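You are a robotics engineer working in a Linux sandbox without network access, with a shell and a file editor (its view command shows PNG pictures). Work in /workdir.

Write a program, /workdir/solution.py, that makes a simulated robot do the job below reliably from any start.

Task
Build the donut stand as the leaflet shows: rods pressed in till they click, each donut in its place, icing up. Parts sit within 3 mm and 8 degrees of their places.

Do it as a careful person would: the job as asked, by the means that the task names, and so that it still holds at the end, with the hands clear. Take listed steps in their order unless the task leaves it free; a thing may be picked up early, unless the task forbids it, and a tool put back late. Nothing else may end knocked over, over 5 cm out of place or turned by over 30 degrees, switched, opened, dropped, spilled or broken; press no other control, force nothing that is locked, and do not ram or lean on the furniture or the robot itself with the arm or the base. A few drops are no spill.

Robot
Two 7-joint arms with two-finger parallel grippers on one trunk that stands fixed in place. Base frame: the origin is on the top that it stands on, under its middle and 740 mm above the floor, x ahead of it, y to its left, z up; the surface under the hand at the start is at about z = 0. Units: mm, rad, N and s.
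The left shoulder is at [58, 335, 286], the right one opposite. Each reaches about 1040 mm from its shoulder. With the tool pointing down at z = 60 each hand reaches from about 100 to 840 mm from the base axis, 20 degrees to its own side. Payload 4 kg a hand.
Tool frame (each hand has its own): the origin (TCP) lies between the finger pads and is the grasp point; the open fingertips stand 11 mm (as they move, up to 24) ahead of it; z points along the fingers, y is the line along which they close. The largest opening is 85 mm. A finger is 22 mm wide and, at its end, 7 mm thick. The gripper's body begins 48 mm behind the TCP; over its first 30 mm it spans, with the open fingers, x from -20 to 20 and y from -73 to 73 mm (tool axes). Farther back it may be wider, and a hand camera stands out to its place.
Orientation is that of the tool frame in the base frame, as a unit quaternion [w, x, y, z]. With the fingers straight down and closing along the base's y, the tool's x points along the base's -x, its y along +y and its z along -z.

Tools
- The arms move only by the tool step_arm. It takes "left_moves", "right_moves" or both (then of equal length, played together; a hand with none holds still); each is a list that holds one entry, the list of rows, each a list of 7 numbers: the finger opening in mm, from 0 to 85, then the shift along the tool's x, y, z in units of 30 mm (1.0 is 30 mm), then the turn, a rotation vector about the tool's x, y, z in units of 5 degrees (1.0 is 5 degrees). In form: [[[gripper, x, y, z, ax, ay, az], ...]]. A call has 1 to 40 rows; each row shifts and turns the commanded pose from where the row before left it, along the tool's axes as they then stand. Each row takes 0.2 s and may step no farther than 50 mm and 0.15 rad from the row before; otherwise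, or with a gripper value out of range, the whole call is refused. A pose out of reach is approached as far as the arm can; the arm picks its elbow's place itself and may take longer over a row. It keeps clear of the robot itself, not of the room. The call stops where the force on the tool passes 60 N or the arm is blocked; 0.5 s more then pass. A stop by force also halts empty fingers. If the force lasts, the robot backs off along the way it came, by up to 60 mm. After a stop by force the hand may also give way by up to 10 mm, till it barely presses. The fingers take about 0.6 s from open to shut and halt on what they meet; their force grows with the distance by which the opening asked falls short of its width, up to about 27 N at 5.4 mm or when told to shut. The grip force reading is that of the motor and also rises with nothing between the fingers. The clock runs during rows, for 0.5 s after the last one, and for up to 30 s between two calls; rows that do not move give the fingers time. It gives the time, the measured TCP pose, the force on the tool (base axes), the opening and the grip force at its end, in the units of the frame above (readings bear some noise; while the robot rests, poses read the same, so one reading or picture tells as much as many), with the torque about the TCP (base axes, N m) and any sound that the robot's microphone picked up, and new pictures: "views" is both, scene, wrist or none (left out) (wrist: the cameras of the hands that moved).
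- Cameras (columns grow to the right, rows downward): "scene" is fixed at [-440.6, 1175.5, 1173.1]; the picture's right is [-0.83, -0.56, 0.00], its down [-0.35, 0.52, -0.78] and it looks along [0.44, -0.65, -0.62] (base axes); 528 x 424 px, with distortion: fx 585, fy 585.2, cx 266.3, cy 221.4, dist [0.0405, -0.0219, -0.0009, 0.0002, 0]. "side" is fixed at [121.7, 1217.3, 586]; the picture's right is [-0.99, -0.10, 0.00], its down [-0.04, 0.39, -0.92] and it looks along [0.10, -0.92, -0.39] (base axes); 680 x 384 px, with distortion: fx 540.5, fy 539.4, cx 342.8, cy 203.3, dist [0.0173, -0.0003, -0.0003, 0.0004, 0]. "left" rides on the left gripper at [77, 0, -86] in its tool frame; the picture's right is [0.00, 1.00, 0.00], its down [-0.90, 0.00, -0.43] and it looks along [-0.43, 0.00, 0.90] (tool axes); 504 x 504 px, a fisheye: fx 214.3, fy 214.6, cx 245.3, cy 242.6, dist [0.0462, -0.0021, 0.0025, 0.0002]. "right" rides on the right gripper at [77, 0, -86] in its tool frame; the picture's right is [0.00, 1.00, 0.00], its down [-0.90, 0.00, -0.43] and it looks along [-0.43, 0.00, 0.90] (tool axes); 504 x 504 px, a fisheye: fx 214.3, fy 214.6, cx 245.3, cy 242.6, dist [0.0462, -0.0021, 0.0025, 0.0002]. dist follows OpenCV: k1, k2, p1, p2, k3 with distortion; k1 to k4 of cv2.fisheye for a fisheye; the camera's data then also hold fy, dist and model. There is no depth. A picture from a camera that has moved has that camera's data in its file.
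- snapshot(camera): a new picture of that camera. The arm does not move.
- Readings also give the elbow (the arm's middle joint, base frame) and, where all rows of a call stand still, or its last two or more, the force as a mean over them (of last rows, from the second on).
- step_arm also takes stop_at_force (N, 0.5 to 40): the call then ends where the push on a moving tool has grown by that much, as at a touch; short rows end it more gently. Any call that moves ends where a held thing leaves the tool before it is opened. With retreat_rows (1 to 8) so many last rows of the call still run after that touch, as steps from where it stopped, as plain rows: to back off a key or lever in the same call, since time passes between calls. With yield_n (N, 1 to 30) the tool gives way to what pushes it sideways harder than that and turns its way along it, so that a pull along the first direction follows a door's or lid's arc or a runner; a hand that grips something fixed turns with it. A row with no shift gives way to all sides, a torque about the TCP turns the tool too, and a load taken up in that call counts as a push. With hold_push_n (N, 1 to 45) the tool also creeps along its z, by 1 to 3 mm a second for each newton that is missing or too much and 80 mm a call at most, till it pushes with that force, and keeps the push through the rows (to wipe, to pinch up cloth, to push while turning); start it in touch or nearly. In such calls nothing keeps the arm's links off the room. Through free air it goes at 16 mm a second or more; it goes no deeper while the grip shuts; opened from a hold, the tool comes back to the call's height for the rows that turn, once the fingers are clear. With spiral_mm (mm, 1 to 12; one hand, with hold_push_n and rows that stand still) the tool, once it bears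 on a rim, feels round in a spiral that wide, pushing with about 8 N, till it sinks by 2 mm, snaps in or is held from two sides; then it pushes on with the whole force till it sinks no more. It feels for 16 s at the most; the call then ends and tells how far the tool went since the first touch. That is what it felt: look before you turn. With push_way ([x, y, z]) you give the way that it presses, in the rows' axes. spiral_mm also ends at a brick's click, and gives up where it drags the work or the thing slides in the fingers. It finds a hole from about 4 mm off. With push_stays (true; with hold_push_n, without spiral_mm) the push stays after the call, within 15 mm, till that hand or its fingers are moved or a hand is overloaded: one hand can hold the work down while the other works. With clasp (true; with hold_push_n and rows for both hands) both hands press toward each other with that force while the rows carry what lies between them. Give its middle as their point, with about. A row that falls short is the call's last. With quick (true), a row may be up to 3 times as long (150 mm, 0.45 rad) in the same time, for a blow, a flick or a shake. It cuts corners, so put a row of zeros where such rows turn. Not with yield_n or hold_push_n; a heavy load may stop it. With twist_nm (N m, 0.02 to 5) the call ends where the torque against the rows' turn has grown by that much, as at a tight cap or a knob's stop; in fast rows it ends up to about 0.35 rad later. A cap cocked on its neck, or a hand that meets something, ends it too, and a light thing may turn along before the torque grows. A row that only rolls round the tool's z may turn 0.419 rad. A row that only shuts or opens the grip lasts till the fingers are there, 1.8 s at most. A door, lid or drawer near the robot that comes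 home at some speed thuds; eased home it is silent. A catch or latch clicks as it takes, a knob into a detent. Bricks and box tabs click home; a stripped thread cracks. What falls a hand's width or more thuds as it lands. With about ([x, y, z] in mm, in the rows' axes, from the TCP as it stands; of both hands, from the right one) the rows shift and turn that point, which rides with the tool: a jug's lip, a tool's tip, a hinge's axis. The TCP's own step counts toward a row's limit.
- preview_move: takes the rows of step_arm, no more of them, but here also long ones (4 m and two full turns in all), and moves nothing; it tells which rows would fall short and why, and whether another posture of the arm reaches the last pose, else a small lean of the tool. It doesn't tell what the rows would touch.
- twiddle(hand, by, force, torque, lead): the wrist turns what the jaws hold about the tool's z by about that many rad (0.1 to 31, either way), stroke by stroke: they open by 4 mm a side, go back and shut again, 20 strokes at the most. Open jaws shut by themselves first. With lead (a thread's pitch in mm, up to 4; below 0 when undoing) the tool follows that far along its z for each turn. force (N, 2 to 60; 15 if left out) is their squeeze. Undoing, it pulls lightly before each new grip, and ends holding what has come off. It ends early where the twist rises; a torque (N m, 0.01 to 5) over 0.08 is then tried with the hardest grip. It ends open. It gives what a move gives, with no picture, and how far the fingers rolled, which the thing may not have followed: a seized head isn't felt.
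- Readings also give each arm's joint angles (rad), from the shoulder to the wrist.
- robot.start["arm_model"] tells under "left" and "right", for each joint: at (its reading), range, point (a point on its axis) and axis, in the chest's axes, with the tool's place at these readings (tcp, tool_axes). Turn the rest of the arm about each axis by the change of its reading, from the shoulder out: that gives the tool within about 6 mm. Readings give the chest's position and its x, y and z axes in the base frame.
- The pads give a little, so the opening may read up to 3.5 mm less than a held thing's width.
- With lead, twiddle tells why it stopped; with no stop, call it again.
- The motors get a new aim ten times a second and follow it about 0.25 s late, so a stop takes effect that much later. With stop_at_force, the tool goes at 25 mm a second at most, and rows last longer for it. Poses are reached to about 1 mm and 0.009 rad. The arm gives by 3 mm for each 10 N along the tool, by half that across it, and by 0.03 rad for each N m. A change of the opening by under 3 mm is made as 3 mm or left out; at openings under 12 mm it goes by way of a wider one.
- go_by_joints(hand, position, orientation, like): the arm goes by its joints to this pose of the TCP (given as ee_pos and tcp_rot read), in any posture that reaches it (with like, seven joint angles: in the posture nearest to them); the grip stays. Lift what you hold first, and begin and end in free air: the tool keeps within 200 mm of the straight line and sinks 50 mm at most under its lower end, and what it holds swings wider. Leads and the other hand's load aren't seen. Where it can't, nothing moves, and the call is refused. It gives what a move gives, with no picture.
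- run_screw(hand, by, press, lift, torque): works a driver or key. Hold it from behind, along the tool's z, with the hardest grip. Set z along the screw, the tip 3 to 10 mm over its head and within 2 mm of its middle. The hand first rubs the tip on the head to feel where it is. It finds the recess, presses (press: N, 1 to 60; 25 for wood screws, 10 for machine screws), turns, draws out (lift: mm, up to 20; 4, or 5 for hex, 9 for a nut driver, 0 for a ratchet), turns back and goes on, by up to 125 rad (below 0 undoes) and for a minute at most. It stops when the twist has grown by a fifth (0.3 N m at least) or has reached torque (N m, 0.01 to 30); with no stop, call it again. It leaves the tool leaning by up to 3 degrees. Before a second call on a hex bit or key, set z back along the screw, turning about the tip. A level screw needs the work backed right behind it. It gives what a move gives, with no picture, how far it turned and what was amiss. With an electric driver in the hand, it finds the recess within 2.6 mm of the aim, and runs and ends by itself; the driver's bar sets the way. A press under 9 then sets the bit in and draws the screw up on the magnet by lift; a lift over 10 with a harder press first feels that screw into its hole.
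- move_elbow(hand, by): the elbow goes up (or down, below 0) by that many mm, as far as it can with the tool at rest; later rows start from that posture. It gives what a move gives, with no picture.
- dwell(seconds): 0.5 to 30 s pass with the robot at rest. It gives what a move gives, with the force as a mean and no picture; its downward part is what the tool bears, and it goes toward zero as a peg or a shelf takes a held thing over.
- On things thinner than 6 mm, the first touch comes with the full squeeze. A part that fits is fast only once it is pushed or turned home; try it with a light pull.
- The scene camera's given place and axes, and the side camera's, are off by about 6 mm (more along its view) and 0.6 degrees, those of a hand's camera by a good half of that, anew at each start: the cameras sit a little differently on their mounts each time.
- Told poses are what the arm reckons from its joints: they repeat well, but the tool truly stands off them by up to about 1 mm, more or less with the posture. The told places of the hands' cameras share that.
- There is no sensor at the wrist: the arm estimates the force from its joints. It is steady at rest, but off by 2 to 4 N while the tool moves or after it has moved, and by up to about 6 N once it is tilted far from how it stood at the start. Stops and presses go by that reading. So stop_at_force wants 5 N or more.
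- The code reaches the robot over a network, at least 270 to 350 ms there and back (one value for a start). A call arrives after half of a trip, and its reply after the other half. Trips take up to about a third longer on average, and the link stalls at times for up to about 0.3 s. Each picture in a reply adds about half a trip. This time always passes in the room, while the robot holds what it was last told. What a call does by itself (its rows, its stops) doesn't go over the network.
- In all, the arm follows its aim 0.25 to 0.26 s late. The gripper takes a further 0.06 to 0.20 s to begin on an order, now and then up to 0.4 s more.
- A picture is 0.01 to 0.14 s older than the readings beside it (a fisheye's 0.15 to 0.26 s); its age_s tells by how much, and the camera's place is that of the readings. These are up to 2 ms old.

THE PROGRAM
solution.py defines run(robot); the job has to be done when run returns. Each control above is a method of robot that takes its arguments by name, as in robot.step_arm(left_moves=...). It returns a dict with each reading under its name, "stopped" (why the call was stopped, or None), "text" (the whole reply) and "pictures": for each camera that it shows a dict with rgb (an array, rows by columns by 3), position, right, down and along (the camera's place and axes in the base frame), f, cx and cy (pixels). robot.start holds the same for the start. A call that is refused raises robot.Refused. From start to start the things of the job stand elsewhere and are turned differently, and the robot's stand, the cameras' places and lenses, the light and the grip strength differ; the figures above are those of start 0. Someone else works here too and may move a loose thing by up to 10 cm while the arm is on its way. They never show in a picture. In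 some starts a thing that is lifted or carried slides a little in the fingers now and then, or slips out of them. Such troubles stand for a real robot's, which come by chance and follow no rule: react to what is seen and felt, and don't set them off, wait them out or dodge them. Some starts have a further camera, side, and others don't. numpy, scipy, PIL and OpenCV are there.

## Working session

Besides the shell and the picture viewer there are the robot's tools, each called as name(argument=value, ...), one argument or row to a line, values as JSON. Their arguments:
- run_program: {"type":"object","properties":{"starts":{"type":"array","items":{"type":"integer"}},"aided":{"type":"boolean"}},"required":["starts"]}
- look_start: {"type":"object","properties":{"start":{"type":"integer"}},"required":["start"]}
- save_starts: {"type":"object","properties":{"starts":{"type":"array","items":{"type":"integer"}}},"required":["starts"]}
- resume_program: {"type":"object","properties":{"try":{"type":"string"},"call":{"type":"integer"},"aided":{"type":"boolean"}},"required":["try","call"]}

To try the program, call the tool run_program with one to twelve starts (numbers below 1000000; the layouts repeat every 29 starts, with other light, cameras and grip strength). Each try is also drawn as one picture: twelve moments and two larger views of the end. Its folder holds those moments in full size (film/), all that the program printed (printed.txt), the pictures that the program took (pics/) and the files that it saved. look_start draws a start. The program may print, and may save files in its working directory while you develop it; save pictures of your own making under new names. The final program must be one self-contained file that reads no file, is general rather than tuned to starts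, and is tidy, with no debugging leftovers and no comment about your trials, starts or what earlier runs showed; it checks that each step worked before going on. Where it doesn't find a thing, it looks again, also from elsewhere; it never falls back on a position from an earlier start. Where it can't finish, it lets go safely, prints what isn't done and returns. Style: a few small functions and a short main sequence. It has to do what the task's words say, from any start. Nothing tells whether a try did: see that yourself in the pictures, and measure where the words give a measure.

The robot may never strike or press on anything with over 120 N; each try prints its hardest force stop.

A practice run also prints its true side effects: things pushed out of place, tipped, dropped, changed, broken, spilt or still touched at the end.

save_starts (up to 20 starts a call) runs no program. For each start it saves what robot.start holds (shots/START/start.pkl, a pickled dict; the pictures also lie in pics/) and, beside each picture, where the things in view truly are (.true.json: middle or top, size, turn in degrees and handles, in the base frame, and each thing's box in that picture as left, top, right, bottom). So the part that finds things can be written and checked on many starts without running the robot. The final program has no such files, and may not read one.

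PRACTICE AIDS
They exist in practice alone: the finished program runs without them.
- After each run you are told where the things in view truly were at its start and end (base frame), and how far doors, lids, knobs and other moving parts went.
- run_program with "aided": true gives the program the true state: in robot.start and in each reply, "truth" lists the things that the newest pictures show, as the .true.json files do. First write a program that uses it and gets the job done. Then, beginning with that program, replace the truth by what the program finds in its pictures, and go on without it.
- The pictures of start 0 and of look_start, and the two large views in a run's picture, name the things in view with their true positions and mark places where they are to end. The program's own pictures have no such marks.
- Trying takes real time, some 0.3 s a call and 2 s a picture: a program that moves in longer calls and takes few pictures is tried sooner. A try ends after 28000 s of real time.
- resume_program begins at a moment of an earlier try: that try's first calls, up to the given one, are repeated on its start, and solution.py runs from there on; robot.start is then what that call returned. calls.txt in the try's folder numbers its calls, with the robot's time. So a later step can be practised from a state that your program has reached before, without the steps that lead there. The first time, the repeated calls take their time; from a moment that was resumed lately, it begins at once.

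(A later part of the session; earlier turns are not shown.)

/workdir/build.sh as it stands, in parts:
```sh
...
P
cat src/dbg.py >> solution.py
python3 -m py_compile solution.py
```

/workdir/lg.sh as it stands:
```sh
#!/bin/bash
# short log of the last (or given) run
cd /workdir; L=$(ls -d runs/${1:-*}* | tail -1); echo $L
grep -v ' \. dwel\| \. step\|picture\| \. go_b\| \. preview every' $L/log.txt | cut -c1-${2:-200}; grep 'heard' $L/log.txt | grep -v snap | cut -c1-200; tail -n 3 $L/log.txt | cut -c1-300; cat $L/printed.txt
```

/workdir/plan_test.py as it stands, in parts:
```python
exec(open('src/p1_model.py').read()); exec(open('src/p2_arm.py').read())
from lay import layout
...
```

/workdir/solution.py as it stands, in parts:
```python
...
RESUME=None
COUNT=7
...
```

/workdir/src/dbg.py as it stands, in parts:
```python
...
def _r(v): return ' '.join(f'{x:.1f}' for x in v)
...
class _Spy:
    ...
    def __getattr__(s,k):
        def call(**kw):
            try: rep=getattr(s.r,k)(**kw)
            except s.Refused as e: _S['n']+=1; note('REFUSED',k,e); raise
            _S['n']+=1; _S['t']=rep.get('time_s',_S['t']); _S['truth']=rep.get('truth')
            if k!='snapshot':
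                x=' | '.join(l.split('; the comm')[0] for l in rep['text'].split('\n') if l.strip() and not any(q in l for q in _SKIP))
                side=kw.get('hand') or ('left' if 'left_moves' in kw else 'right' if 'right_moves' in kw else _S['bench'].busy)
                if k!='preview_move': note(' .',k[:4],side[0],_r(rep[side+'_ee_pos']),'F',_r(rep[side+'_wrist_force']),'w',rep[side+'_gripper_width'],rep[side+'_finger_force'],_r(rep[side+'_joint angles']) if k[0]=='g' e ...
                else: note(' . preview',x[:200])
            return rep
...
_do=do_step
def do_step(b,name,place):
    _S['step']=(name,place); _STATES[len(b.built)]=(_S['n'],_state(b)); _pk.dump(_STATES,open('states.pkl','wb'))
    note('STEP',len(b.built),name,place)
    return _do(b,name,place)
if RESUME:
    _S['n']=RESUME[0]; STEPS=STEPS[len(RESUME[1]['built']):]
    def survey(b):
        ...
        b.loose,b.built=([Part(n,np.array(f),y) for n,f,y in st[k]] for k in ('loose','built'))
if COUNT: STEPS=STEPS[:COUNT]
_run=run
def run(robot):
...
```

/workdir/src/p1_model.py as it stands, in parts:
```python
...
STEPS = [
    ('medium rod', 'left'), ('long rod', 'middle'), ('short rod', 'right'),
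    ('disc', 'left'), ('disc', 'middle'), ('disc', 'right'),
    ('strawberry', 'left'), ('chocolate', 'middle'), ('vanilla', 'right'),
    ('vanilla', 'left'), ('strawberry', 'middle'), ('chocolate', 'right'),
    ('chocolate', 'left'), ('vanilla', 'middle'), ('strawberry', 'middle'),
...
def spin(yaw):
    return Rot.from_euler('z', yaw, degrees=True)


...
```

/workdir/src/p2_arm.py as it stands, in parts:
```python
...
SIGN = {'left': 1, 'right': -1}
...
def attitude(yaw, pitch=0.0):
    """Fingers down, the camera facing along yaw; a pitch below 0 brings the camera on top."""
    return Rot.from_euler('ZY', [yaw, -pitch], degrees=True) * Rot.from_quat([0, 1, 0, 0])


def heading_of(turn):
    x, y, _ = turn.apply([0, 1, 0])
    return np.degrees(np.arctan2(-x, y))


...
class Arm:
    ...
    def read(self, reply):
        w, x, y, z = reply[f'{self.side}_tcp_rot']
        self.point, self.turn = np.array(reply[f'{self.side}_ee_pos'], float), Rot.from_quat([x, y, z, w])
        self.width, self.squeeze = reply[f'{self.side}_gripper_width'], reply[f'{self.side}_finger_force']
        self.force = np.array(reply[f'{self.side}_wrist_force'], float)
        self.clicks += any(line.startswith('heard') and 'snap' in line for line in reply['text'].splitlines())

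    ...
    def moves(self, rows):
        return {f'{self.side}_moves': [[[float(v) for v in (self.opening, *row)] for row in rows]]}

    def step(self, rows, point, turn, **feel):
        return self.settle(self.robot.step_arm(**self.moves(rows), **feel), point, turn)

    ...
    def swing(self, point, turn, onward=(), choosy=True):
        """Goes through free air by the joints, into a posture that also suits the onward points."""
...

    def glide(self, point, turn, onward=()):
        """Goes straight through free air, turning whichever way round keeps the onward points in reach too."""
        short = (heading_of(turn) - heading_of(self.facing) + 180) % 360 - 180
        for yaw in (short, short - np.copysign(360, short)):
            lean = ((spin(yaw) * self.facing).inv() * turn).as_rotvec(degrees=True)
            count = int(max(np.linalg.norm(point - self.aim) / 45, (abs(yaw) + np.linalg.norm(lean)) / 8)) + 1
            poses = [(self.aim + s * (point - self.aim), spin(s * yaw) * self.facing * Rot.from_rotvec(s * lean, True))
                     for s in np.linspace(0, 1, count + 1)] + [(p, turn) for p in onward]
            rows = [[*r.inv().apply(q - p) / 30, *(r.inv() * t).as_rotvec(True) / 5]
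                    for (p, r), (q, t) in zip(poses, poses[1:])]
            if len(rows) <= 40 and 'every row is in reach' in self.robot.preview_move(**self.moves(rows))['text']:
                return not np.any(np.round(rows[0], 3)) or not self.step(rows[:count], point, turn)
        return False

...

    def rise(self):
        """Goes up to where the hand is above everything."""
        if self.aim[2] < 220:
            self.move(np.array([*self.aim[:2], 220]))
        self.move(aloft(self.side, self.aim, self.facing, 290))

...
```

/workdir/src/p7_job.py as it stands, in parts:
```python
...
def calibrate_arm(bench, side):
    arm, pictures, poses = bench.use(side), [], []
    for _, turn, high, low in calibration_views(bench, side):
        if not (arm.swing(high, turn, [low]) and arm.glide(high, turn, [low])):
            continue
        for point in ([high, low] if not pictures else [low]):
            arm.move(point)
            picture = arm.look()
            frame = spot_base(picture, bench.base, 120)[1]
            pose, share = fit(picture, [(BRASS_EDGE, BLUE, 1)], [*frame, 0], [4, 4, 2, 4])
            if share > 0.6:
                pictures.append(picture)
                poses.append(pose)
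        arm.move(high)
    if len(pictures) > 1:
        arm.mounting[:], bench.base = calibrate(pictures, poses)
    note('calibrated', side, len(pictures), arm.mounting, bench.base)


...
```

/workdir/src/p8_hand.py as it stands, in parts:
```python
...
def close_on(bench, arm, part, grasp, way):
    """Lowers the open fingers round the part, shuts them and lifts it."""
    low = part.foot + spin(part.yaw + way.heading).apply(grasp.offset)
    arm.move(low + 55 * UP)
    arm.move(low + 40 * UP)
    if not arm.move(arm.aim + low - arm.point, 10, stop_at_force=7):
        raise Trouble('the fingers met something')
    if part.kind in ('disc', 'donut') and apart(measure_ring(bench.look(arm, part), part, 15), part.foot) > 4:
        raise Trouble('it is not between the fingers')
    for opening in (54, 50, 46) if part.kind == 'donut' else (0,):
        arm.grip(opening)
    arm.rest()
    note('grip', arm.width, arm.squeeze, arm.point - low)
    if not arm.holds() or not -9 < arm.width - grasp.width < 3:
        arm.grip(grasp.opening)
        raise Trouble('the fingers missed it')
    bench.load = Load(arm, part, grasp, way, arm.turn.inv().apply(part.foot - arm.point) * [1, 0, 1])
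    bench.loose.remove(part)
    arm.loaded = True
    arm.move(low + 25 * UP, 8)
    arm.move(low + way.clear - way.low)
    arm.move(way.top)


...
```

```bash
cd /workdir; ./lg.sh 022 170 | tail -n +6
```

```text
#41 t92 survey 0.84 1.15
#41 t92 stock [333.00 -278.10 252.00] 19
#68 t171 calibrated left 6 [-0.91 -0.67 -5.36 -0.20 -0.04 -0.06] [253.84 36.76 70.83]
#97 t251 calibrated right 6 [2.26 1.26 -5.11 -0.45 -0.23 -0.21] [253.70 36.77 70.88]
#97 t251 stock [330.00 -282.56 252.00] 19
#97 t251 STEP 0 medium rod left
#97 t251 take medium rod right 0 8 320 0.66
#103 t269 rack [-1.85 0.27 1.00 0.08] 1.00
#109 t278 grip 7.90 41.90 [0.05 -0.60 0.60]
#112 t283 set left 60 0.42
#113 t283 REFUSED go_by_joints it found no way there; nothing moved
#118 t291 base [0.20 -0.18 -0.03 0.16] 1.00
#121 t296 touch [0.19 -0.04 -0.40] [-2.20 0.00 2.20]
#123 t297 foot [-0.77 -0.29 0.00] 1.00
#125 t300 tried [0.00 0.00 0.00] [0.36 -0.13 -14.50] 19.00 [0.60 -1.10 1.60]
#127 t302 pressed [206.70 -47.00 91.10] [1.10 -1.20 14.50]
#133 t309 STEP 1 long rod middle
#133 t309 take long rod right 0 8 20 0.42
#139 t325 rack [0.87 -1.35 -0.02 0.07] 1.00
#145 t334 grip 7.90 42.00 [-0.33 -0.50 -0.30]
#148 t338 set middle 200 0.37
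#153 t347 base [-0.46 0.47 -0.00 0.32] 1.00
#156 t352 touch [-0.22 0.10 0.20] [-1.80 -0.10 1.30]
#158 t353 foot [0.72 0.02 0.00] 1.00
#160 t356 tried [0.00 0.00 0.00] [0.09 0.11 -15.00] 19.00 [-0.90 0.40 2.00]
#163 t359 pressed [238.30 41.80 116.50] [-2.70 -4.00 17.90]
#169 t366 STEP 2 short rod right
#169 t366 take short rod right 0 8 80 0.61
#175 t377 rack [-0.22 1.06 -0.00 0.28] 1.00
#181 t386 grip 7.90 41.80 [-0.68 -0.32 0.40]
#184 t390 set right 40 0.42
#189 t406 base [0.18 -0.43 -0.04 -0.20] 0.98
#192 t411 touch [0.17 0.20 -0.40] [-1.50 0.40 1.20]
#194 t412 foot [0.00 -0.27 0.00] 1.00
#196 t416 tried [0.00 0.00 0.00] [-0.14 -0.59 -15.00] 19.00 [-2.60 -0.40 3.00]
#198 t418 pressed [270.00 131.10 65.00] [-3.50 -4.50 14.20]
#204 t425 STEP 3 disc left
#204 t425 take disc right -36 56 40 0.69
#210 t434 ring 0.90 [1.50 0.00 0.00] [0.92 -0.63 0.29] 1.00
#214 t439 ring 0.90 [0.00 0.00 0.00] [0.06 0.24 0.56] 1.00
#216 t443 grip 53.50 42.00 [0.04 -0.02 0.87]
#219 t447 set left 280 0.71
#220 t447 REFUSED go_by_joints it found no way there; nothing moved
#225 t452 base [-0.49 -0.11 0.05 0.21] 1.00
#228 t461 tried [0.00 0.00 0.00] [0.91 0.18 -109.39] 109.50 [-1.90 3.30 2.90]
#232 t466 ring 0.95 [1.50 0.00 0.00] [0.62 -0.37 -0.11] 1.00
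#233 t467 STEP 4 disc middle
#233 t467 take disc right -28 56 40 0.72
#239 t475 ring 0.85 [0.00 0.00 0.00] [0.24 -0.32 0.63] 1.00
#243 t480 ring 0.85 [0.00 0.00 0.00] [-0.17 0.39 0.58] 1.00
#245 t484 grip 53.50 41.80 [-0.30 -0.30 0.41]
#248 t489 set middle 260 1.36
#249 t489 REFUSED go_by_joints it found no way there; nothing moved
#250 t489  . preview right hand would fall short: row 7, 8, 9, 10, 11 (row 7: joint 6, 7 at its end (1 is at the shoulder); short by 8.0 mm and 0.035 rad; another posture
#253 t501 TROUBLE the right hand did not get to [242.  40. 200.] (out of reach)
#259 t520 tried [0.00 0.00 0.00] [0.25 -0.50 -11.90] 14 [-2.30 -0.40 4.80]
#276 t555 again base 0.65 [0.00 0.00 0.00]
#276 t555 again rack 1.09 [3.00 0.00 0.00]
#276 t555 stock [328.80 -282.58 252.98] 19
#289 t582 again base 0.67 [0.00 0.00 0.00]
#289 t582 again rack 1.11 [3.00 3.00 0.00]
#289 t582 stock [328.80 -282.58 252.98] 19
#302 t609 again base 0.69 [0.00 0.00 0.00]
#302 t609 again rack 1.11 [3.00 3.00 0.00]
#302 t609 stock [328.80 -282.58 252.98] 19
#302 t609 take disc left -28 56 40 0.56
#308 t626 ring 0.86 [0.00 0.00 0.00] [0.02 0.10 0.19] 1.00
#312 t631 ring 0.85 [0.00 0.00 0.00] [0.20 0.31 0.16] 0.96
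#314 t635 grip 53.50 42.20 [-0.48 -0.71 0.61]
#317 t639 set middle 160 1.37
#322 t654 base [0.14 1.03 -0.03 0.61] 0.98
#325 t659 tried [0.00 0.00 0.00] [-0.59 0.47 -12.68] 132.00 [0.80 1.60 -0.40]
#329 t663 ring 0.77 [0.00 1.50 0.00] [-0.24 0.62 -0.08] 0.98
#330 t664 STEP 5 disc right
#330 t664 take disc left -36 56 40 0.61
#336 t681 ring 0.90 [0.00 0.00 0.00] [0.54 0.05 0.45] 1.00
#340 t686 ring 0.82 [0.00 0.00 0.00] [0.17 0.39 0.18] 1.00
#342 t690 grip 53.30 41.70 [-0.18 -0.19 -0.03]
#345 t694 set right 300 0.71
#350 t700 base [0.19 -0.45 0.06 0.53] 1.00
#353 t708 tried [0.00 0.00 0.00] [-0.15 -0.20 -77.98] 83.50 [0.00 -1.70 1.10]
#357 t713 ring 0.96 [0.00 -1.50 0.00] [-0.22 -1.68 -0.23] 0.94
#358 t714 STEP 6 strawberry left
#358 t714 take strawberry left -36 54 40 0.99
#364 t722 ring 0.86 [0.00 0.00 0.00] [0.60 -0.62 4.50] 1.00
#368 t727 ring 0.77 [-1.50 0.00 0.00] [0.16 0.50 3.87] 0.83
#372 t734 grip 44.40 4.40 [0.46 0.01 0.86]
#373 t736 TROUBLE the fingers missed it
#388 t765 again base 0.62 [0.00 0.00 0.00]
#388 t765 again rack 0.88 [6.00 6.00 0.00]
#388 t765 stock [328.80 -282.58 252.98] 19
#401 t794 again base 0.63 [0.00 0.00 0.00]
#401 t794 again rack 0.88 [6.00 6.00 0.00]
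#401 t794 stock [328.80 -282.58 252.98] 19
#414 t820 again base 0.65 [0.00 0.00 0.00]
#414 t820 again rack 0.88 [6.00 6.00 0.00]
#414 t820 stock [328.80 -282.58 252.98] 19
#414 t820 take strawberry left -36 54 60 0.99
#420 t839 ring 0.83 [-1.50 -1.50 0.00] [-0.28 -0.81 3.85] 0.85
#424 t844 ring 0.71 [-1.50 -1.50 0.00] [-0.64 0.04 3.61] 0.79
#428 t851 grip 45.60 3.00 [0.11 0.76 0.76]
#431 t855 set left 160 0.99
#432 t855 REFUSED go_by_joints it found no way there; nothing moved
#433 t855  . preview left hand would fall short: row 9, 10, 11, 12, 14, 19 (row 9: joint 4 at its end (1 is at the shoulder); short by 5.0 mm and 0.035 rad; another postu
#434 t855  . preview left hand would fall short: row 23, 24, 25 (row 23: joint 6, 7 at its end (1 is at the shoulder); short by 14.0 mm and 0.105 rad; another posture of 
#440 t871 base [-0.25 0.67 0.05 0.14] 0.99
#443 t879 tried [0.00 0.00 0.00] [-0.63 0.17 -97.18] 97.50 [0.20 1.60 -1.20]
#447 t884 ring 0.81 [0.00 0.00 0.00] [-0.08 0.03 8.77] 0.92
#448 t886  . step l 203.2 -50.1 248.6 F -0.7 0.6 -0.3 w 67.70 0.10  
#449 t899  . go_b l 149.9 819.7 350.2 F 0.0 0.6 1.0 w 67.70 0.00 -1.4 0.5 0.1 1.1 -0.0 1.6 0.2 
#450 t899  . preview every row is in reach
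The disc (middle): the right hand did not get to [242.  40. 200.] (out of reach).
The strawberry (left): the fingers missed it.
The donut stand is built.
```

```bash
cd /workdir && grep -A12 '^#248 .* set' runs/022_start7/log.txt | cut -c1-420; grep -B5 -A1 '^#372.* grip' runs/022_start7/log.txt | cut -c1-200; grep -A3 '^#432' runs/022_start7/log.txt | cut -c1-300
```

```text
#248 t489 set middle 260 1.36
#249 t489 REFUSED go_by_joints it found no way there; nothing moved
#250 t489  . preview right hand would fall short: row 7, 8, 9, 10, 11 (row 7: joint 6, 7 at its end (1 is at the shoulder); short by 8.0 mm and 0.035 rad; another posture of the arm reaches the last pose)
#251 t489  . preview every row is in reach
#252 t499  . step r 240.4 39.6 244.1 F 2.5 -0.5 1.5 w 53.50 41.10  
#253 t501  . step r 242.8 40.8 244.8 F 0.2 0.0 -0.8 w 53.50 41.50  right hand out of reach, approached as far as the arm can: row 1 (row 1: joint 1 at its end (1 is at the shoulder); short by 23.0 mm and 0.0 rad)
#253 t501 TROUBLE the right hand did not get to [242.  40. 200.] (out of reach)
#254 t502  . step r 242.4 40.2 290.4 F -0.6 -0.8 -2.1 w 53.50 41.10  
#255 t514  . go_b r 332.0 -280.3 244.6 F -2.5 1.6 1.7 w 53.50 41.70 1.0 0.5 1.0 1.8 -0.1 1.5 -2.5 
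#256 t514  . preview every row is in reach
#257 t516  . step r 331.0 -280.3 124.6 F -1.7 0.1 3.4 w 53.50 41.40  
#258 t517  . step r 332.4 -280.1 78.3 F -1.9 0.6 4.0 w 53.50 41.10  
#259 t520  . step r 332.0 -280.8 45.1 F -2.3 -0.4 4.8 w 53.50 41.10  stopped in row 8 (right hand): the force on the tool changed by as much as was asked
#368 t727 ring 0.77 [-1.50 0.00 0.00] [0.16 0.50 3.87] 0.83
#369 t730  . step l 324.1 258.9 33.1 F -0.7 -0.1 1.3 w 54.00 0.10  
#370 t731  . step l 324.2 258.9 33.2 F -0.6 -0.2 1.9 w 50.40 0.60  
#371 t733  . step l 324.5 259.1 33.6 F -0.7 -0.1 4.6 w 44.40 4.20  
#372 t734  . dwel l 324.5 259.1 33.6 F -0.6 0.1 4.7 w 44.40 4.40  
#372 t734 grip 44.40 4.40 [0.46 0.01 0.86]
#373 t736  . step l 324.2 259.2 32.5 F -1.2 -0.1 1.4 w 67.20 0.00  
#432 t855 REFUSED go_by_joints it found no way there; nothing moved
#433 t855  . preview left hand would fall short: row 9, 10, 11, 12, 14, 19 (row 9: joint 4 at its end (1 is at the shoulder); short by 5.0 mm and 0.035 rad; another posture of the arm reaches the last pose)
#434 t855  . preview left hand would fall short: row 23, 24, 25 (row 23: joint 6, 7 at its end (1 is at the shoulder); short by 14.0 mm and 0.105 rad; another posture of the arm reaches the last pose)
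#435 t864  . go_b l 419.6 280.1 380.4 F 0.8 -0.2 1.1 w 45.60 2.10 0.1 0.1 -0.0 1.5 0.0 1.5 -0.1 
```

```bash
cd /workdir && cat runs/02[02]_start*/log.txt | grep ' \. go_b' | python3 -c "
import sys,numpy as np
Q=[]
for l in sys.stdin:
    t=l.split(' w ')[1].split()
    Q.append([float(x) for x in t[2:9]])
Q=np.array(Q); print(len(Q))
for j in range(7): print(j+1,np.percentile(Q[:,j],[0,1,5,50,95,99,100]).round(1))
print(Q[(abs(Q[:,0])>2.2)|(abs(Q[:,1])>1.2)|(abs(Q[:,2])>2.2)])
"; grep -c REFUSED runs/020_start*/log.txt | tr '\n' ' '; grep -h -A3 REFUSED runs/020_start*/log.txt | grep -c 'fall short'
```

```text
447
1 [-3.  -2.2 -1.4  0.2  1.8  2.2  2.8]
2 [-0.4 -0.4 -0.3  0.3  0.8  0.9  0.9]
3 [-1.5 -1.5 -1.1  0.   1.2  1.5  1.6]
4 [0.9 1.  1.  1.7 2.1 2.2 2.2]
5 [-1.2 -0.7 -0.6  0.   0.4  0.7  1. ]
6 [0.7 0.9 1.1 1.4 1.6 1.8 1.8]
7 [-2.6 -2.5 -2.4  0.1  2.3  2.5  3. ]
[[ 2.3  0.4  1.2  2.  -0.   1.4 -2.5]
 [ 2.3 -0.4  1.5  1.9  0.4  1.3  2.3]
 [ 2.8 -0.3  1.   2.   0.6  1.2 -1.4]
 [-3.   0.4 -1.4  2.1 -0.1  1.1  1.8]
 [-2.3  0.5 -0.9  1.9 -0.   1.4  2.4]
 [ 2.8 -0.3  1.4  2.   0.3  1.2 -1.1]]
runs/020_start1/log.txt:3 runs/020_start2/log.txt:9 runs/020_start3/log.txt:5 runs/020_start4/log.txt:5 runs/020_start5/log.txt:3 runs/020_start6/log.txt:1 runs/020_start7/log.txt:1 runs/020_start8/log.txt:1 10
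```

```bash
cd /workdir && python3 - <<'E'
s=open('src/p2_arm.py').read()
a=s.index('    def glide('); b=s.index('    def rise(')
s=s[:a]+'''    def rows_through(self, poses):
        """The rows that lead through the poses, or none if the arm would fall short of one."""
        rows = [[*r.inv().apply(q - p) / 30, *(r.inv() * t).as_rotvec(True) / 5]
                for (p, r), (q, t) in itertools.pairwise([(self.aim, self.facing), *poses])]
        fine = len(rows) <= 40 and 'every row is in reach' in self.robot.preview_move(**self.moves(rows))['text']
        return rows if fine else []

    def reaches(self, points):
        return not points or bool(self.rows_through([(point, self.facing) for point in points]))

    def glide(self, point, turn, onward=()):
        """Goes straight through free air, turning whichever way round keeps the onward points in reach too."""
        short = (heading_of(turn) - heading_of(self.facing) + 180) % 360 - 180
        for yaw in (short, short - np.copysign(360, short)):
            lean = ((spin(yaw) * self.facing).inv() * turn).as_rotvec(degrees=True)
            count = int(max(np.linalg.norm(point - self.aim) / 45, (abs(yaw) + np.linalg.norm(lean)) / 8)) + 1
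            poses = [(self.aim + s * (point - self.aim), spin(s * yaw) * self.facing * Rot.from_rotvec(s * lean, True))
                     for s in np.linspace(0, 1, count + 1)[1:]]
            if rows := self.rows_through(poses + [(p, turn) for p in onward]):
                return not self.step(rows[:count], point, turn)
        return False

    def jump(self, point, turn, onward=()):
        """Gets to a pose from which the onward points are in reach, if need be by a detour; tells whether it did."""
        front = np.array([420.0, 280.0 * SIGN[self.side], 380.0]), attitude(180)
        ways = self.swing, self.glide, self.swing, self.glide, functools.partial(self.swing, choosy=False)
        for attempt, go in enumerate(ways):
            if attempt > 1 and not self.swing(*front):
                self.glide(*front)
            if go(point, turn, onward) and self.reaches(onward):
                return True
        return False

'''+s[b:]
open('src/p2_arm.py','w').write(s)
s=open('src/p7_job.py').read()
s=s.replace("arm.swing(high, turn, [low]) and arm.glide(high, turn, [low])","arm.swing(high, turn, [low]) and arm.reaches([low])")
open('src/p7_job.py','w').write(s)
s=open('src/p8_hand.py').read()
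s=s.replace("(54, 50, 46)","(55, 47)").replace("-9 < arm.width","-12 < arm.width")
open('src/p8_hand.py','w').write(s)
s=open('src/dbg.py').read()
s=s.replace("_S['n']=RESUME[0]; STEPS=STEPS[len(RESUME[1]['built']):]","_S['n']=RESUME[0]")
s=s.replace("if COUNT: STEPS=STEPS[:COUNT]\n","")
s=s.replace("""def do_step(b,name,place):
""","""_FIRST=len(RESUME[1]['built']) if RESUME else 0
def do_step(b,name,place):
    k=_S['k']=_S.get('k',-1)+1
    if k<_FIRST or COUNT and k>=_FIRST+COUNT: return
""")
s=s.replace("_r(rep[side+'_joint angles']) if k[0]=='g' else ''","_r(rep[side+'_joint angles'])+' e%.0f'%rep[side+'_elbow'][2]")
open('src/dbg.py','w').write(s)
E
./build.sh - 0 0
```

```text
(no output)
```

run_program(
  starts=[9,10,11,12,13,14,15,16,17,18],
  aided=true,
)

```text
start 9: the program ran to its end; ended at 1251 s after 650 calls; force stops 0; side effects: none; picture: runs/023_start9/film.png
truly, at the start (base frame, mm): marble base middle [268.0, -34.0, 12.0], turned -159.0 degrees; oak disc middle [353.0, -244.0, 26.0], turned -87.0 degrees; strawberry ring donut middle [300.0, 306.0, 18.0], turned -132.0 degrees; vanilla ring donut middle [378.0, 302.0, 18.0], turned -85.0 degrees; chocolate ring donut middle [221.0, 310.0, 18.0], turned -38.0 degrees; horseshoe finial middle [284.0, -252.0, 52.0], turned -87.0 degrees; oak disc middle [357.0, -319.0, 26.0], turned -87.0 degrees; chocolate ring donut middle [216.0, 231.0, 18.0], turned 150.0 degrees; strawberry ring donut middle [295.0, 227.0, 18.0], turned -163.0 degrees; vanilla ring donut middle [374.0, 223.0, 18.0], turned -116.0 degrees; strawberry ring donut middle [291.0, 148.0, 18.0], turned -69.0 degrees; trophy finial middle [287.0, -322.0, 51.0], turned -87.0 degrees; oak disc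 middle [360.0, -394.0, 26.0], turned -87.0 degrees; vanilla ring donut middle [370.0, 144.0, 18.0], turned 119.0 degrees; chocolate ring donut middle [212.0, 152.0, 18.0], turned 166.0 degrees; rose finial middle [290.0, -392.0, 51.0], turned -87.0 degrees
truly, at the end (base frame, mm): marble base middle [268.0, -34.0, 12.0], turned -159.0 degrees; oak disc middle [362.0, -15.0, 30.0], turned 175.0 degrees; strawberry ring donut middle [273.0, -50.0, 126.0], turned -91.0 degrees; vanilla ring donut middle [272.0, -50.0, 100.0], turned 74.0 degrees; chocolate ring donut middle [362.0, -13.0, 100.0], turned -77.0 degrees; horseshoe finial middle [362.0, -14.0, 153.0], turned -152.0 degrees; oak disc middle [274.0, -49.0, 29.0], turned -158.0 degrees; chocolate ring donut middle [185.0, -83.0, 74.0], turned -10.0 degrees; strawberry ring donut middle [274.0, -48.0, 74.0], turned -1.0 degrees; vanilla ring donut middle [361.0, -15.0, 74.0], turned -115.0 degrees; strawberry ring donut middle [362.0, -15.0, 48.0], turned -69.0 degrees; trophy finial middle [273.0, -49.0, 178.0], turned -158.0 degrees; oak disc middle [185.0, -84.0, 30.0], turned -7.0 degrees; vanilla ring donut middle [186.0, -84.0, 48.0], turned -59.0 degrees; chocolate ring donut middle [274.0, -48.0, 48.0], turned 9.0 degrees; rose finial middle [184.0, -84.0, 126.0], turned -168.0 degrees
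The donut stand is built.

start 10: the program ran to its end; ended at 1391 s after 748 calls; force stops 0; side effects: ds strawberry0 broken; picture: runs/023_start10/film.png
truly, at the start (base frame, mm): marble base middle [258.0, 35.0, 12.0], turned -67.0 degrees; oak disc middle [290.0, -206.0, 26.0], turned -68.0 degrees; strawberry ring donut middle [304.0, 426.0, 18.0], turned -131.0 degrees; vanilla ring donut middle [382.0, 423.0, 18.0], turned -84.0 degrees; chocolate ring donut middle [225.0, 428.0, 18.0], turned -37.0 degrees; horseshoe finial middle [227.0, -236.0, 52.0], turned -68.0 degrees; oak disc middle [318.0, -275.0, 26.0], turned -68.0 degrees; chocolate ring donut middle [222.0, 349.0, 18.0], turned 151.0 degrees; strawberry ring donut middle [301.0, 347.0, 18.0], turned -162.0 degrees; vanilla ring donut middle [380.0, 344.0, 18.0], turned -115.0 degrees; strawberry ring donut middle [299.0, 268.0, 18.0], turned -68.0 degrees; trophy finial middle [253.0, -301.0, 51.0], turned -68.0 degrees; oak disc middle [346.0, -345.0, 26.0], turned -68.0 degrees; vanilla ring donut middle [378.0, 266.0, 18.0], turned 120.0 degrees; chocolate ring donut middle [220.0, 270.0, 18.0], turned 167.0 degrees; rose finial middle [279.0, -366.0, 51.0], turned -68.0 degrees
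truly, at the end (base frame, mm): marble base middle [258.0, 35.0, 12.0], turned -67.0 degrees; oak disc middle [236.0, 129.0, 30.0], turned 28.0 degrees; strawberry ring donut middle [274.0, 42.0, 126.0], turned 103.0 degrees; vanilla ring donut middle [234.0, 127.0, 74.0], turned -11.0 degrees; chocolate ring donut middle [309.0, -46.0, 74.0], turned 17.0 degrees; horseshoe finial middle [235.0, 129.0, 153.0], turned -65.0 degrees; oak disc middle [310.0, -46.0, 30.0], turned -135.0 degrees; chocolate ring donut middle [271.0, 42.0, 48.0], turned 83.0 degrees; strawberry ring donut middle [271.0, 40.0, 74.0], turned 131.0 degrees; vanilla ring donut middle [309.0, -47.0, 48.0], turned -41.0 degrees; strawberry ring donut middle [234.0, 128.0, 48.0], turned -56.0 degrees; trophy finial middle [272.0, 41.0, 178.0], turned -69.0 degrees; oak disc middle [273.0, 41.0, 29.0], turned 119.0 degrees; vanilla ring donut middle [272.0, 40.0, 100.0], turned -131.0 degrees; chocolate ring donut middle [234.0, 128.0, 100.0], turned 154.0 degrees; rose finial middle [310.0, -46.0, 126.0], turned -65.0 degrees
The chocolate (middle): it is not where it should be.
The chocolate (left): it slipped out of the fingers.
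The donut stand is built.

start 11: the program ran to its end; ended at 1347 s after 650 calls; force stops 0; side effects: ds vanilla2 is still touched; picture: runs/023_start11/film.png
truly, at the start (base frame, mm): marble base middle [237.0, -30.0, 12.0], turned 34.0 degrees; oak disc middle [292.0, -250.0, 26.0], turned -101.0 degrees; strawberry ring donut middle [270.0, 352.0, 18.0], turned -121.0 degrees; vanilla ring donut middle [349.0, 363.0, 18.0], turned -74.0 degrees; chocolate ring donut middle [192.0, 342.0, 18.0], turned -27.0 degrees; horseshoe finial middle [222.0, -242.0, 52.0], turned -101.0 degrees; oak disc middle [278.0, -324.0, 26.0], turned -101.0 degrees; chocolate ring donut middle [203.0, 264.0, 18.0], turned 161.0 degrees; strawberry ring donut middle [281.0, 274.0, 18.0], turned -152.0 degrees; vanilla ring donut middle [359.0, 285.0, 18.0], turned -105.0 degrees; strawberry ring donut middle [291.0, 196.0, 18.0], turned -58.0 degrees; trophy finial middle [209.0, -311.0, 51.0], turned -101.0 degrees; oak disc middle [264.0, -398.0, 26.0], turned -101.0 degrees; vanilla ring donut middle [370.0, 206.0, 18.0], turned 130.0 degrees; chocolate ring donut middle [213.0, 185.0, 18.0], turned 177.0 degrees; rose finial middle [196.0, -380.0, 51.0], turned -101.0 degrees
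truly, at the end (base frame, mm): marble base middle [237.0, -30.0, 12.0], turned 34.0 degrees; oak disc middle [306.0, 37.0, 30.0], turned -106.0 degrees; strawberry ring donut middle [150.0, -70.0, 48.0], turned -167.0 degrees; vanilla ring donut middle [306.0, 36.0, 48.0], turned 20.0 degrees; chocolate ring donut middle [148.0, -71.0, 100.0], turned -14.0 degrees; horseshoe finial middle [222.0, -242.0, 52.0], turned -101.0 degrees; oak disc middle [228.0, -17.0, 30.0], turned -152.0 degrees; chocolate ring donut middle [308.0, 35.0, 74.0], turned -112.0 degrees; strawberry ring donut middle [227.0, -18.0, 74.0], turned 160.0 degrees; vanilla ring donut middle [151.0, -72.0, 74.0], turned 168.0 degrees; strawberry ring donut middle [293.0, 197.0, 18.0], turned -62.0 degrees; trophy finial middle [209.0, -311.0, 51.0], turned -101.0 degrees; oak disc middle [150.0, -70.0, 30.0], turned -148.0 degrees; vanilla ring donut middle [149.0, 815.0, 335.0], turned -35.0 degrees; chocolate ring donut middle [226.0, -18.0, 48.0], turned -111.0 degrees; rose finial middle [196.0, -380.0, 51.0], turned -101.0 degrees
The long rod (middle): the rack is not where it was.
The strawberry (left): it slipped out of the fingers.
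The vanilla (middle): it is not where it should be.
The vanilla (middle): it slipped out of the fingers.
The vanilla (middle): it slipped out of the fingers.
The vanilla (middle): it is not to be seen, or no hand has room to take it.
The vanilla (middle): it is not to be seen, or no hand has room to take it.
Stopped: the vanilla could not be built in. Not done: vanilla (middle), strawberry (middle), rose (right), horseshoe (left), trophy (middle), sign (slot)

start 12: the program ran to its end; ended at 513 s after 204 calls; force stops 0; side effects: none; picture: runs/023_start12/film.png
truly, at the start (base frame, mm): marble base middle [173.0, 93.0, 12.0], turned -86.0 degrees; oak disc middle [319.0, -179.0, 26.0], turned -110.0 degrees; strawberry ring donut middle [316.0, 472.0, 18.0], turned -127.0 degrees; vanilla ring donut middle [395.0, 474.0, 18.0], turned -80.0 degrees; chocolate ring donut middle [237.0, 469.0, 18.0], turned -33.0 degrees; horseshoe finial middle [252.0, -159.0, 52.0], turned -110.0 degrees; oak disc middle [293.0, -249.0, 26.0], turned -110.0 degrees; chocolate ring donut middle [239.0, 390.0, 18.0], turned 155.0 degrees; strawberry ring donut middle [318.0, 393.0, 18.0], turned -158.0 degrees; vanilla ring donut middle [397.0, 395.0, 18.0], turned -111.0 degrees; strawberry ring donut middle [320.0, 314.0, 18.0], turned -64.0 degrees; trophy finial middle [227.0, -225.0, 51.0], turned -110.0 degrees; oak disc middle [267.0, -320.0, 26.0], turned -110.0 degrees; vanilla ring donut middle [399.0, 316.0, 18.0], turned 124.0 degrees; chocolate ring donut middle [241.0, 312.0, 18.0], turned 171.0 degrees; rose finial middle [203.0, -291.0, 51.0], turned -110.0 degrees
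truly, at the end (base frame, mm): marble base middle [173.0, 93.0, 12.0], turned -86.0 degrees; oak disc middle [319.0, -178.0, 26.0], turned -110.0 degrees; strawberry ring donut middle [316.0, 472.0, 18.0], turned -127.0 degrees; vanilla ring donut middle [395.0, 474.0, 18.0], turned -80.0 degrees; chocolate ring donut middle [237.0, 469.0, 18.0], turned -33.0 degrees; horseshoe finial middle [252.0, -159.0, 52.0], turned -110.0 degrees; oak disc middle [293.0, -249.0, 26.0], turned -110.0 degrees; chocolate ring donut middle [239.0, 390.0, 18.0], turned 155.0 degrees; strawberry ring donut middle [318.0, 393.0, 18.0], turned -158.0 degrees; vanilla ring donut middle [397.0, 395.0, 18.0], turned -111.0 degrees; strawberry ring donut middle [320.0, 314.0, 18.0], turned -64.0 degrees; trophy finial middle [228.0, -225.0, 51.0], turned -110.0 degrees; oak disc middle [268.0, -319.0, 26.0], turned -110.0 degrees; vanilla ring donut middle [399.0, 316.0, 18.0], turned 124.0 degrees; chocolate ring donut middle [241.0, 312.0, 18.0], turned 171.0 degrees; rose finial middle [204.0, -291.0, 51.0], turned -110.0 degrees
The medium rod (left): it slipped out of the fingers.
The medium rod (left): the rod did not click.
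The medium rod (left): the fingers met something.
The medium rod (left): the fingers met something.
The medium rod (left): the fingers met something.
Stopped: the medium rod could not be built in. Not done: medium rod (left), long rod (middle), short rod (right), disc (left), disc (middle), disc (right), strawberry (left), chocolate (middle), vanilla (right), vanilla (left), strawberry (middle), chocolate (right), chocolate (left), vanilla (middle), strawberry (middle), rose (right), horseshoe (left), trophy (middle), sign (slot)

start 13: the program ran to its end; ended at 1098 s after 489 calls; force stops 0; side effects: ds vanilla0 is still touched; picture: runs/023_start13/film.png
truly, at the start (base frame, mm): marble base middle [278.0, -55.0, 12.0], turned -33.0 degrees; oak disc middle [285.0, -263.0, 26.0], turned -83.0 degrees; strawberry ring donut middle [311.0, 320.0, 18.0], turned -129.0 degrees; vanilla ring donut middle [390.0, 319.0, 18.0], turned -82.0 degrees; chocolate ring donut middle [232.0, 320.0, 18.0], turned -35.0 degrees; horseshoe finial middle [216.0, -276.0, 52.0], turned -83.0 degrees; oak disc middle [293.0, -337.0, 26.0], turned -83.0 degrees; chocolate ring donut middle [232.0, 241.0, 18.0], turned 153.0 degrees; strawberry ring donut middle [311.0, 241.0, 18.0], turned -160.0 degrees; vanilla ring donut middle [390.0, 240.0, 18.0], turned -113.0 degrees; strawberry ring donut middle [310.0, 162.0, 18.0], turned -66.0 degrees; trophy finial middle [224.0, -345.0, 51.0], turned -83.0 degrees; oak disc middle [302.0, -412.0, 26.0], turned -83.0 degrees; vanilla ring donut middle [389.0, 161.0, 18.0], turned 122.0 degrees; chocolate ring donut middle [231.0, 162.0, 18.0], turned 169.0 degrees; rose finial middle [232.0, -415.0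, 51.0], turned -83.0 degrees
truly, at the end (base frame, mm): marble base middle [278.0, -55.0, 12.0], turned -33.0 degrees; oak disc middle [207.0, 9.0, 30.0], turned -18.0 degrees; strawberry ring donut middle [311.0, 320.0, 18.0], turned -129.0 degrees; vanilla ring donut middle [149.0, -816.0, 335.0], turned -172.0 degrees; chocolate ring donut middle [232.0, 320.0, 18.0], turned -35.0 degrees; horseshoe finial middle [216.0, -276.0, 52.0], turned -83.0 degrees; oak disc middle [287.0, -42.0, 30.0], turned -17.0 degrees; chocolate ring donut middle [232.0, 241.0, 18.0], turned 153.0 degrees; strawberry ring donut middle [311.0, 241.0, 18.0], turned -160.0 degrees; vanilla ring donut middle [138.0, -803.0, 13.0], turned 159.0 degrees; strawberry ring donut middle [205.0, 9.0, 48.0], turned 119.0 degrees; trophy finial middle [224.0, -345.0, 51.0], turned -83.0 degrees; oak disc middle [366.0, -93.0, 30.0], turned -156.0 degrees; vanilla ring donut middle [366.0, -93.0, 48.0], turned -133.0 degrees; chocolate ring donut middle [286.0, -40.0, 48.0], turned -25.0 degrees; rose finial middle [232.0, -415.0, 51.0], turned -83.0 degrees
The vanilla (left): it slipped out of the fingers.
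The vanilla (left): it slipped out of the fingers.
The vanilla (left): it is not to be seen, or no hand has room to take it.
The vanilla (left): it is not to be seen, or no hand has room to take it.
The vanilla (left): it is not to be seen, or no hand has room to take it.
Stopped: the vanilla could not be built in. Not done: vanilla (left), strawberry (middle), chocolate (right), chocolate (left), vanilla (middle), strawberry (middle), rose (right), horseshoe (left), trophy (middle), sign (slot)

start 14: the program ran to its end; ended at 1285 s after 672 calls; force stops 0; side effects: none; picture: runs/023_start14/film.png
truly, at the start (base frame, mm): marble base middle [238.0, 34.0, 12.0], turned 83.0 degrees; oak disc middle [318.0, -201.0, 26.0], turned -95.0 degrees; strawberry ring donut middle [311.0, 422.0, 18.0], turned -130.0 degrees; vanilla ring donut middle [390.0, 421.0, 18.0], turned -83.0 degrees; chocolate ring donut middle [232.0, 423.0, 18.0], turned -36.0 degrees; horseshoe finial middle [247.0, -200.0, 52.0], turned -95.0 degrees; oak disc middle [311.0, -276.0, 26.0], turned -95.0 degrees; chocolate ring donut middle [231.0, 344.0, 18.0], turned 152.0 degrees; strawberry ring donut middle [310.0, 343.0, 18.0], turned -161.0 degrees; vanilla ring donut middle [389.0, 342.0, 18.0], turned -114.0 degrees; strawberry ring donut middle [310.0, 264.0, 18.0], turned -67.0 degrees; trophy finial middle [241.0, -269.0, 51.0], turned -95.0 degrees; oak disc middle [304.0, -350.0, 26.0], turned -95.0 degrees; vanilla ring donut middle [389.0, 263.0, 18.0], turned 121.0 degrees; chocolate ring donut middle [231.0, 265.0, 18.0], turned 168.0 degrees; rose finial middle [235.0, -339.0, 51.0], turned -95.0 degrees
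truly, at the end (base frame, mm): marble base middle [238.0, 34.0, 12.0], turned 83.0 degrees; oak disc middle [211.0, -58.0, 30.0], turned -152.0 degrees; strawberry ring donut middle [223.0, 35.0, 126.0], turned -109.0 degrees; vanilla ring donut middle [223.0, 35.0, 100.0], turned 61.0 degrees; chocolate ring donut middle [210.0, -57.0, 100.0], turned -33.0 degrees; horseshoe finial middle [210.0, -58.0, 153.0], turned 92.0 degrees; oak disc middle [234.0, 131.0, 30.0], turned -73.0 degrees; chocolate ring donut middle [221.0, 35.0, 48.0], turned -28.0 degrees; strawberry ring donut middle [212.0, -59.0, 48.0], turned 3.0 degrees; vanilla ring donut middle [209.0, -57.0, 74.0], turned 30.0 degrees; strawberry ring donut middle [225.0, 36.0, 74.0], turned 99.0 degrees; trophy finial middle [223.0, 37.0, 178.0], turned 87.0 degrees; oak disc middle [223.0, 36.0, 29.0], turned -136.0 degrees; vanilla ring donut middle [235.0, 131.0, 48.0], turned -138.0 degrees; chocolate ring donut middle [234.0, 131.0, 74.0], turned 170.0 degrees; rose finial middle [235.0, 131.0, 126.0], turned 86.0 degrees
The chocolate (middle): it is not where it should be.
The donut stand is built.

start 15: the program ran to its end; ended at 1290 s after 660 calls; force stops 0; side effects: none; picture: runs/023_start15/film.png
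truly, at the start (base frame, mm): marble base middle [354.0, -359.0, 12.0], turned -88.0 degrees; oak disc middle [278.0, -616.0, 26.0], turned -104.0 degrees; strawberry ring donut middle [299.0, 23.0, 18.0], turned -128.0 degrees; vanilla ring donut middle [378.0, 25.0, 18.0], turned -81.0 degrees; chocolate ring donut middle [221.0, 22.0, 18.0], turned -34.0 degrees; horseshoe finial middle [209.0, -603.0, 52.0], turned -104.0 degrees; oak disc middle [260.0, -688.0, 26.0], turned -104.0 degrees; chocolate ring donut middle [222.0, -57.0, 18.0], turned 154.0 degrees; strawberry ring donut middle [301.0, -56.0, 18.0], turned -159.0 degrees; vanilla ring donut middle [380.0, -54.0, 18.0], turned -112.0 degrees; strawberry ring donut middle [303.0, -135.0, 18.0], turned -65.0 degrees; trophy finial middle [192.0, -671.0, 51.0], turned -104.0 degrees; oak disc middle [241.0, -761.0, 26.0], turned -104.0 degrees; vanilla ring donut middle [382.0, -133.0, 18.0], turned 123.0 degrees; chocolate ring donut middle [224.0, -136.0, 18.0], turned 170.0 degrees; rose finial middle [174.0, -739.0, 51.0], turned -104.0 degrees
truly, at the end (base frame, mm): marble base middle [349.0, -358.0, 12.0], turned -84.0 degrees; oak disc middle [356.0, -261.0, 30.0], turned -68.0 degrees; strawberry ring donut middle [355.0, -261.0, 48.0], turned -76.0 degrees; vanilla ring donut middle [355.0, -262.0, 74.0], turned 76.0 degrees; chocolate ring donut middle [365.0, -356.0, 48.0], turned 128.0 degrees; horseshoe finial middle [209.0, -603.0, 52.0], turned -104.0 degrees; oak disc middle [375.0, -450.0, 30.0], turned 169.0 degrees; chocolate ring donut middle [375.0, -450.0, 74.0], turned -48.0 degrees; strawberry ring donut middle [364.0, -356.0, 74.0], turned -99.0 degrees; vanilla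 ring donut middle [364.0, -358.0, 100.0], turned 74.0 degrees; strawberry ring donut middle [454.0, -265.0, 13.0], turned -141.0 degrees; trophy finial middle [193.0, -671.0, 51.0], turned -108.0 degrees; oak disc middle [365.0, -356.0, 30.0], turned 152.0 degrees; vanilla ring donut middle [375.0, -453.0, 48.0], turned 160.0 degrees; chocolate ring donut middle [356.0, -261.0, 100.0], turned 166.0 degrees; rose finial middle [211.0, -709.0, 30.0], turned -32.0 degrees
The long rod (middle): the rack is not where it was.
The long rod (middle): the rack is not where it was.
The strawberry (left): it slipped out of the fingers.
The strawberry (middle): it is not to be seen, or no hand has room to take it.
The strawberry (middle): it slipped out of the fingers.
The strawberry (middle): it is not to be seen, or no hand has room to take it.
The strawberry (middle): it is not to be seen, or no hand has room to take it.
The strawberry (middle): it is not to be seen, or no hand has room to take it.
Stopped: the strawberry could not be built in. Not done: strawberry (middle), rose (right), horseshoe (left), trophy (middle), sign (slot)

start 16: the program ran to its end; ended at 1291 s after 670 calls; force stops 0; side effects: none; picture: runs/023_start16/film.png
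truly, at the start (base frame, mm): marble base middle [247.0, 30.0, 12.0], turned 165.0 degrees; oak disc middle [297.0, -200.0, 26.0], turned -76.0 degrees; strawberry ring donut middle [282.0, 387.0, 18.0], turned -124.0 degrees; vanilla ring donut middle [361.0, 394.0, 18.0], turned -77.0 degrees; chocolate ring donut middle [203.0, 380.0, 18.0], turned -30.0 degrees; horseshoe finial middle [230.0, -222.0, 52.0], turned -76.0 degrees; oak disc middle [315.0, -273.0, 26.0], turned -76.0 degrees; chocolate ring donut middle [210.0, 302.0, 18.0], turned 158.0 degrees; strawberry ring donut middle [289.0, 308.0, 18.0], turned -155.0 degrees; vanilla ring donut middle [367.0, 315.0, 18.0], turned -108.0 degrees; strawberry ring donut middle [295.0, 230.0, 18.0], turned -61.0 degrees; trophy finial middle [247.0, -289.0, 51.0], turned -76.0 degrees; oak disc middle [333.0, -345.0, 26.0], turned -76.0 degrees; vanilla ring donut middle [374.0, 236.0, 18.0], turned 127.0 degrees; chocolate ring donut middle [217.0, 223.0, 18.0], turned 174.0 degrees; rose finial middle [264.0, -358.0, 51.0], turned -76.0 degrees
truly, at the end (base frame, mm): marble base middle [247.0, 30.0, 12.0], turned 165.0 degrees; oak disc middle [333.0, -10.0, 30.0], turned -171.0 degrees; strawberry ring donut middle [244.0, 15.0, 126.0], turned -16.0 degrees; vanilla ring donut middle [242.0, 13.0, 100.0], turned -11.0 degrees; chocolate ring donut middle [334.0, -12.0, 100.0], turned 31.0 degrees; horseshoe finial middle [334.0, -11.0, 153.0], turned 163.0 degrees; oak disc middle [243.0, 15.0, 29.0], turned 89.0 degrees; chocolate ring donut middle [151.0, 38.0, 74.0], turned -137.0 degrees; strawberry ring donut middle [244.0, 13.0, 74.0], turned 33.0 degrees; vanilla ring donut middle [334.0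, -11.0, 74.0], turned -85.0 degrees; strawberry ring donut middle [335.0, -11.0, 48.0], turned 40.0 degrees; trophy finial middle [242.0, 14.0, 178.0], turned 164.0 degrees; oak disc middle [150.0, 39.0, 30.0], turned -82.0 degrees; vanilla ring donut middle [151.0, 38.0, 48.0], turned -111.0 degrees; chocolate ring donut middle [243.0, 14.0, 48.0], turned 17.0 degrees; rose finial middle [150.0, 39.0, 126.0], turned 158.0 degrees
The donut stand is built.

start 17: the program ran to its end; ended at 1277 s after 585 calls; force stops 0; side effects: ds chocolate1 is still touched; picture: runs/023_start17/film.png
truly, at the start (base frame, mm): marble base middle [277.0, 8.0, 12.0], turned 33.0 degrees; oak disc middle [343.0, -274.0, 26.0], turned -109.0 degrees; strawberry ring donut middle [299.0, 370.0, 18.0], turned -132.0 degrees; vanilla ring donut middle [378.0, 366.0, 18.0], turned -85.0 degrees; chocolate ring donut middle [220.0, 373.0, 18.0], turned -38.0 degrees; horseshoe finial middle [275.0, -256.0, 52.0], turned -109.0 degrees; oak disc middle [318.0, -345.0, 26.0], turned -109.0 degrees; chocolate ring donut middle [216.0, 295.0, 18.0], turned 150.0 degrees; strawberry ring donut middle [295.0, 291.0, 18.0], turned -163.0 degrees; vanilla ring donut middle [374.0, 287.0, 18.0], turned -116.0 degrees; strawberry ring donut middle [292.0, 212.0, 18.0], turned -69.0 degrees; trophy finial middle [252.0, -322.0, 51.0], turned -109.0 degrees; oak disc middle [294.0, -416.0, 26.0], turned -109.0 degrees; vanilla ring donut middle [371.0, 208.0, 18.0], turned 119.0 degrees; chocolate ring donut middle [213.0, 216.0, 18.0], turned 166.0 degrees; rose finial middle [229.0, -388.0, 51.0], turned -109.0 degrees
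truly, at the end (base frame, mm): marble base middle [277.0, 8.0, 12.0], turned 33.0 degrees; oak disc middle [268.0, 22.0, 30.0], turned 9.0 degrees; strawberry ring donut middle [299.0, 370.0, 18.0], turned -132.0 degrees; vanilla ring donut middle [378.0, 366.0, 18.0], turned -85.0 degrees; chocolate ring donut middle [346.0, 74.0, 74.0], turned 16.0 degrees; horseshoe finial middle [275.0, -256.0, 52.0], turned -109.0 degrees; oak disc middle [347.0, 74.0, 30.0], turned -117.0 degrees; chocolate ring donut middle [149.0, -817.0, 335.0], turned -29.0 degrees; strawberry ring donut middle [268.0, 23.0, 74.0], turned -129.0 degrees; vanilla ring donut middle [189.0, -28.0, 74.0], turned 58.0 degrees; strawberry ring donut middle [188.0, -31.0, 48.0], turned -38.0 degrees; trophy finial middle [252.0, -322.0, 51.0], turned -109.0 degrees; oak disc middle [188.0, -31.0, 30.0], turned -30.0 degrees; vanilla ring donut middle [348.0, 74.0, 48.0], turned -7.0 degrees; chocolate ring donut middle [268.0, 21.0, 48.0], turned -162.0 degrees; rose finial middle [229.0, -388.0, 51.0], turned -109.0 degrees
The chocolate (right): it slipped out of the fingers.
The chocolate (left): it is not to be seen, or no hand has room to take it.
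The chocolate (left): it is not to be seen, or no hand has room to take it.
The chocolate (left): it is not to be seen, or no hand has room to take it.
The chocolate (left): it is not to be seen, or no hand has room to take it.
The chocolate (left): it is not to be seen, or no hand has room to take it.
Stopped: the chocolate could not be built in. Not done: chocolate (left), vanilla (middle), strawberry (middle), rose (right), horseshoe (left), trophy (middle), sign (slot)

start 18: the program ran to its end; ended at 1166 s after 643 calls; force stops 0; side effects: none; picture: runs/023_start18/film.png
truly, at the start (base frame, mm): marble base middle [201.0, 26.0, 12.0], turned -86.0 degrees; oak disc middle [358.0, -200.0, 26.0], turned -91.0 degrees; strawberry ring donut middle [301.0, 415.0, 18.0], turned -127.0 degrees; vanilla ring donut middle [380.0, 417.0, 18.0], turned -80.0 degrees; chocolate ring donut middle [222.0, 412.0, 18.0], turned -33.0 degrees; horseshoe finial middle [287.0, -204.0, 52.0], turned -91.0 degrees; oak disc middle [356.0, -275.0, 26.0], turned -91.0 degrees; chocolate ring donut middle [224.0, 333.0, 18.0], turned 155.0 degrees; strawberry ring donut middle [303.0, 336.0, 18.0], turned -158.0 degrees; vanilla ring donut middle [382.0, 338.0, 18.0], turned -111.0 degrees; strawberry ring donut middle [306.0, 257.0, 18.0], turned -64.0 degrees; trophy finial middle [286.0, -274.0, 51.0], turned -91.0 degrees; oak disc middle [355.0, -350.0, 26.0], turned -91.0 degrees; vanilla ring donut middle [385.0, 259.0, 18.0], turned 124.0 degrees; chocolate ring donut middle [227.0, 254.0, 18.0], turned 171.0 degrees; rose finial middle [285.0, -344.0, 51.0], turned -91.0 degrees
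truly, at the end (base frame, mm): marble base middle [201.0, 26.0, 12.0], turned -86.0 degrees; oak disc middle [218.0, 27.0, 29.0], turned 61.0 degrees; strawberry ring donut middle [216.0, 26.0, 74.0], turned -75.0 degrees; vanilla ring donut middle [210.0, 121.0, 74.0], turned -26.0 degrees; chocolate ring donut middle [208.0, 121.0, 100.0], turned -1.0 degrees; horseshoe finial middle [210.0, 121.0, 153.0], turned -85.0 degrees; oak disc middle [211.0, 121.0, 30.0], turned -40.0 degrees; chocolate ring donut middle [225.0, -67.0, 74.0], turned -32.0 degrees; strawberry ring donut middle [216.0, 27.0, 126.0], turned -145.0 degrees; vanilla ring donut middle [218.0, 26.0, 100.0], turned 22.0 degrees; strawberry ring donut middle [210.0, 121.0, 48.0], turned -67.0 degrees; trophy finial middle [218.0, 27.0, 178.0], turned -86.0 degrees; oak disc middle [224.0, -68.0, 30.0], turned -137.0 degrees; vanilla ring donut middle [224.0, -68.0, 48.0], turned -103.0 degrees; chocolate ring donut middle [218.0, 25.0, 48.0], turned -136.0 degrees; rose finial middle [224.0, -68.0, 126.0], turned -78.0 degrees
The donut stand is built.
```

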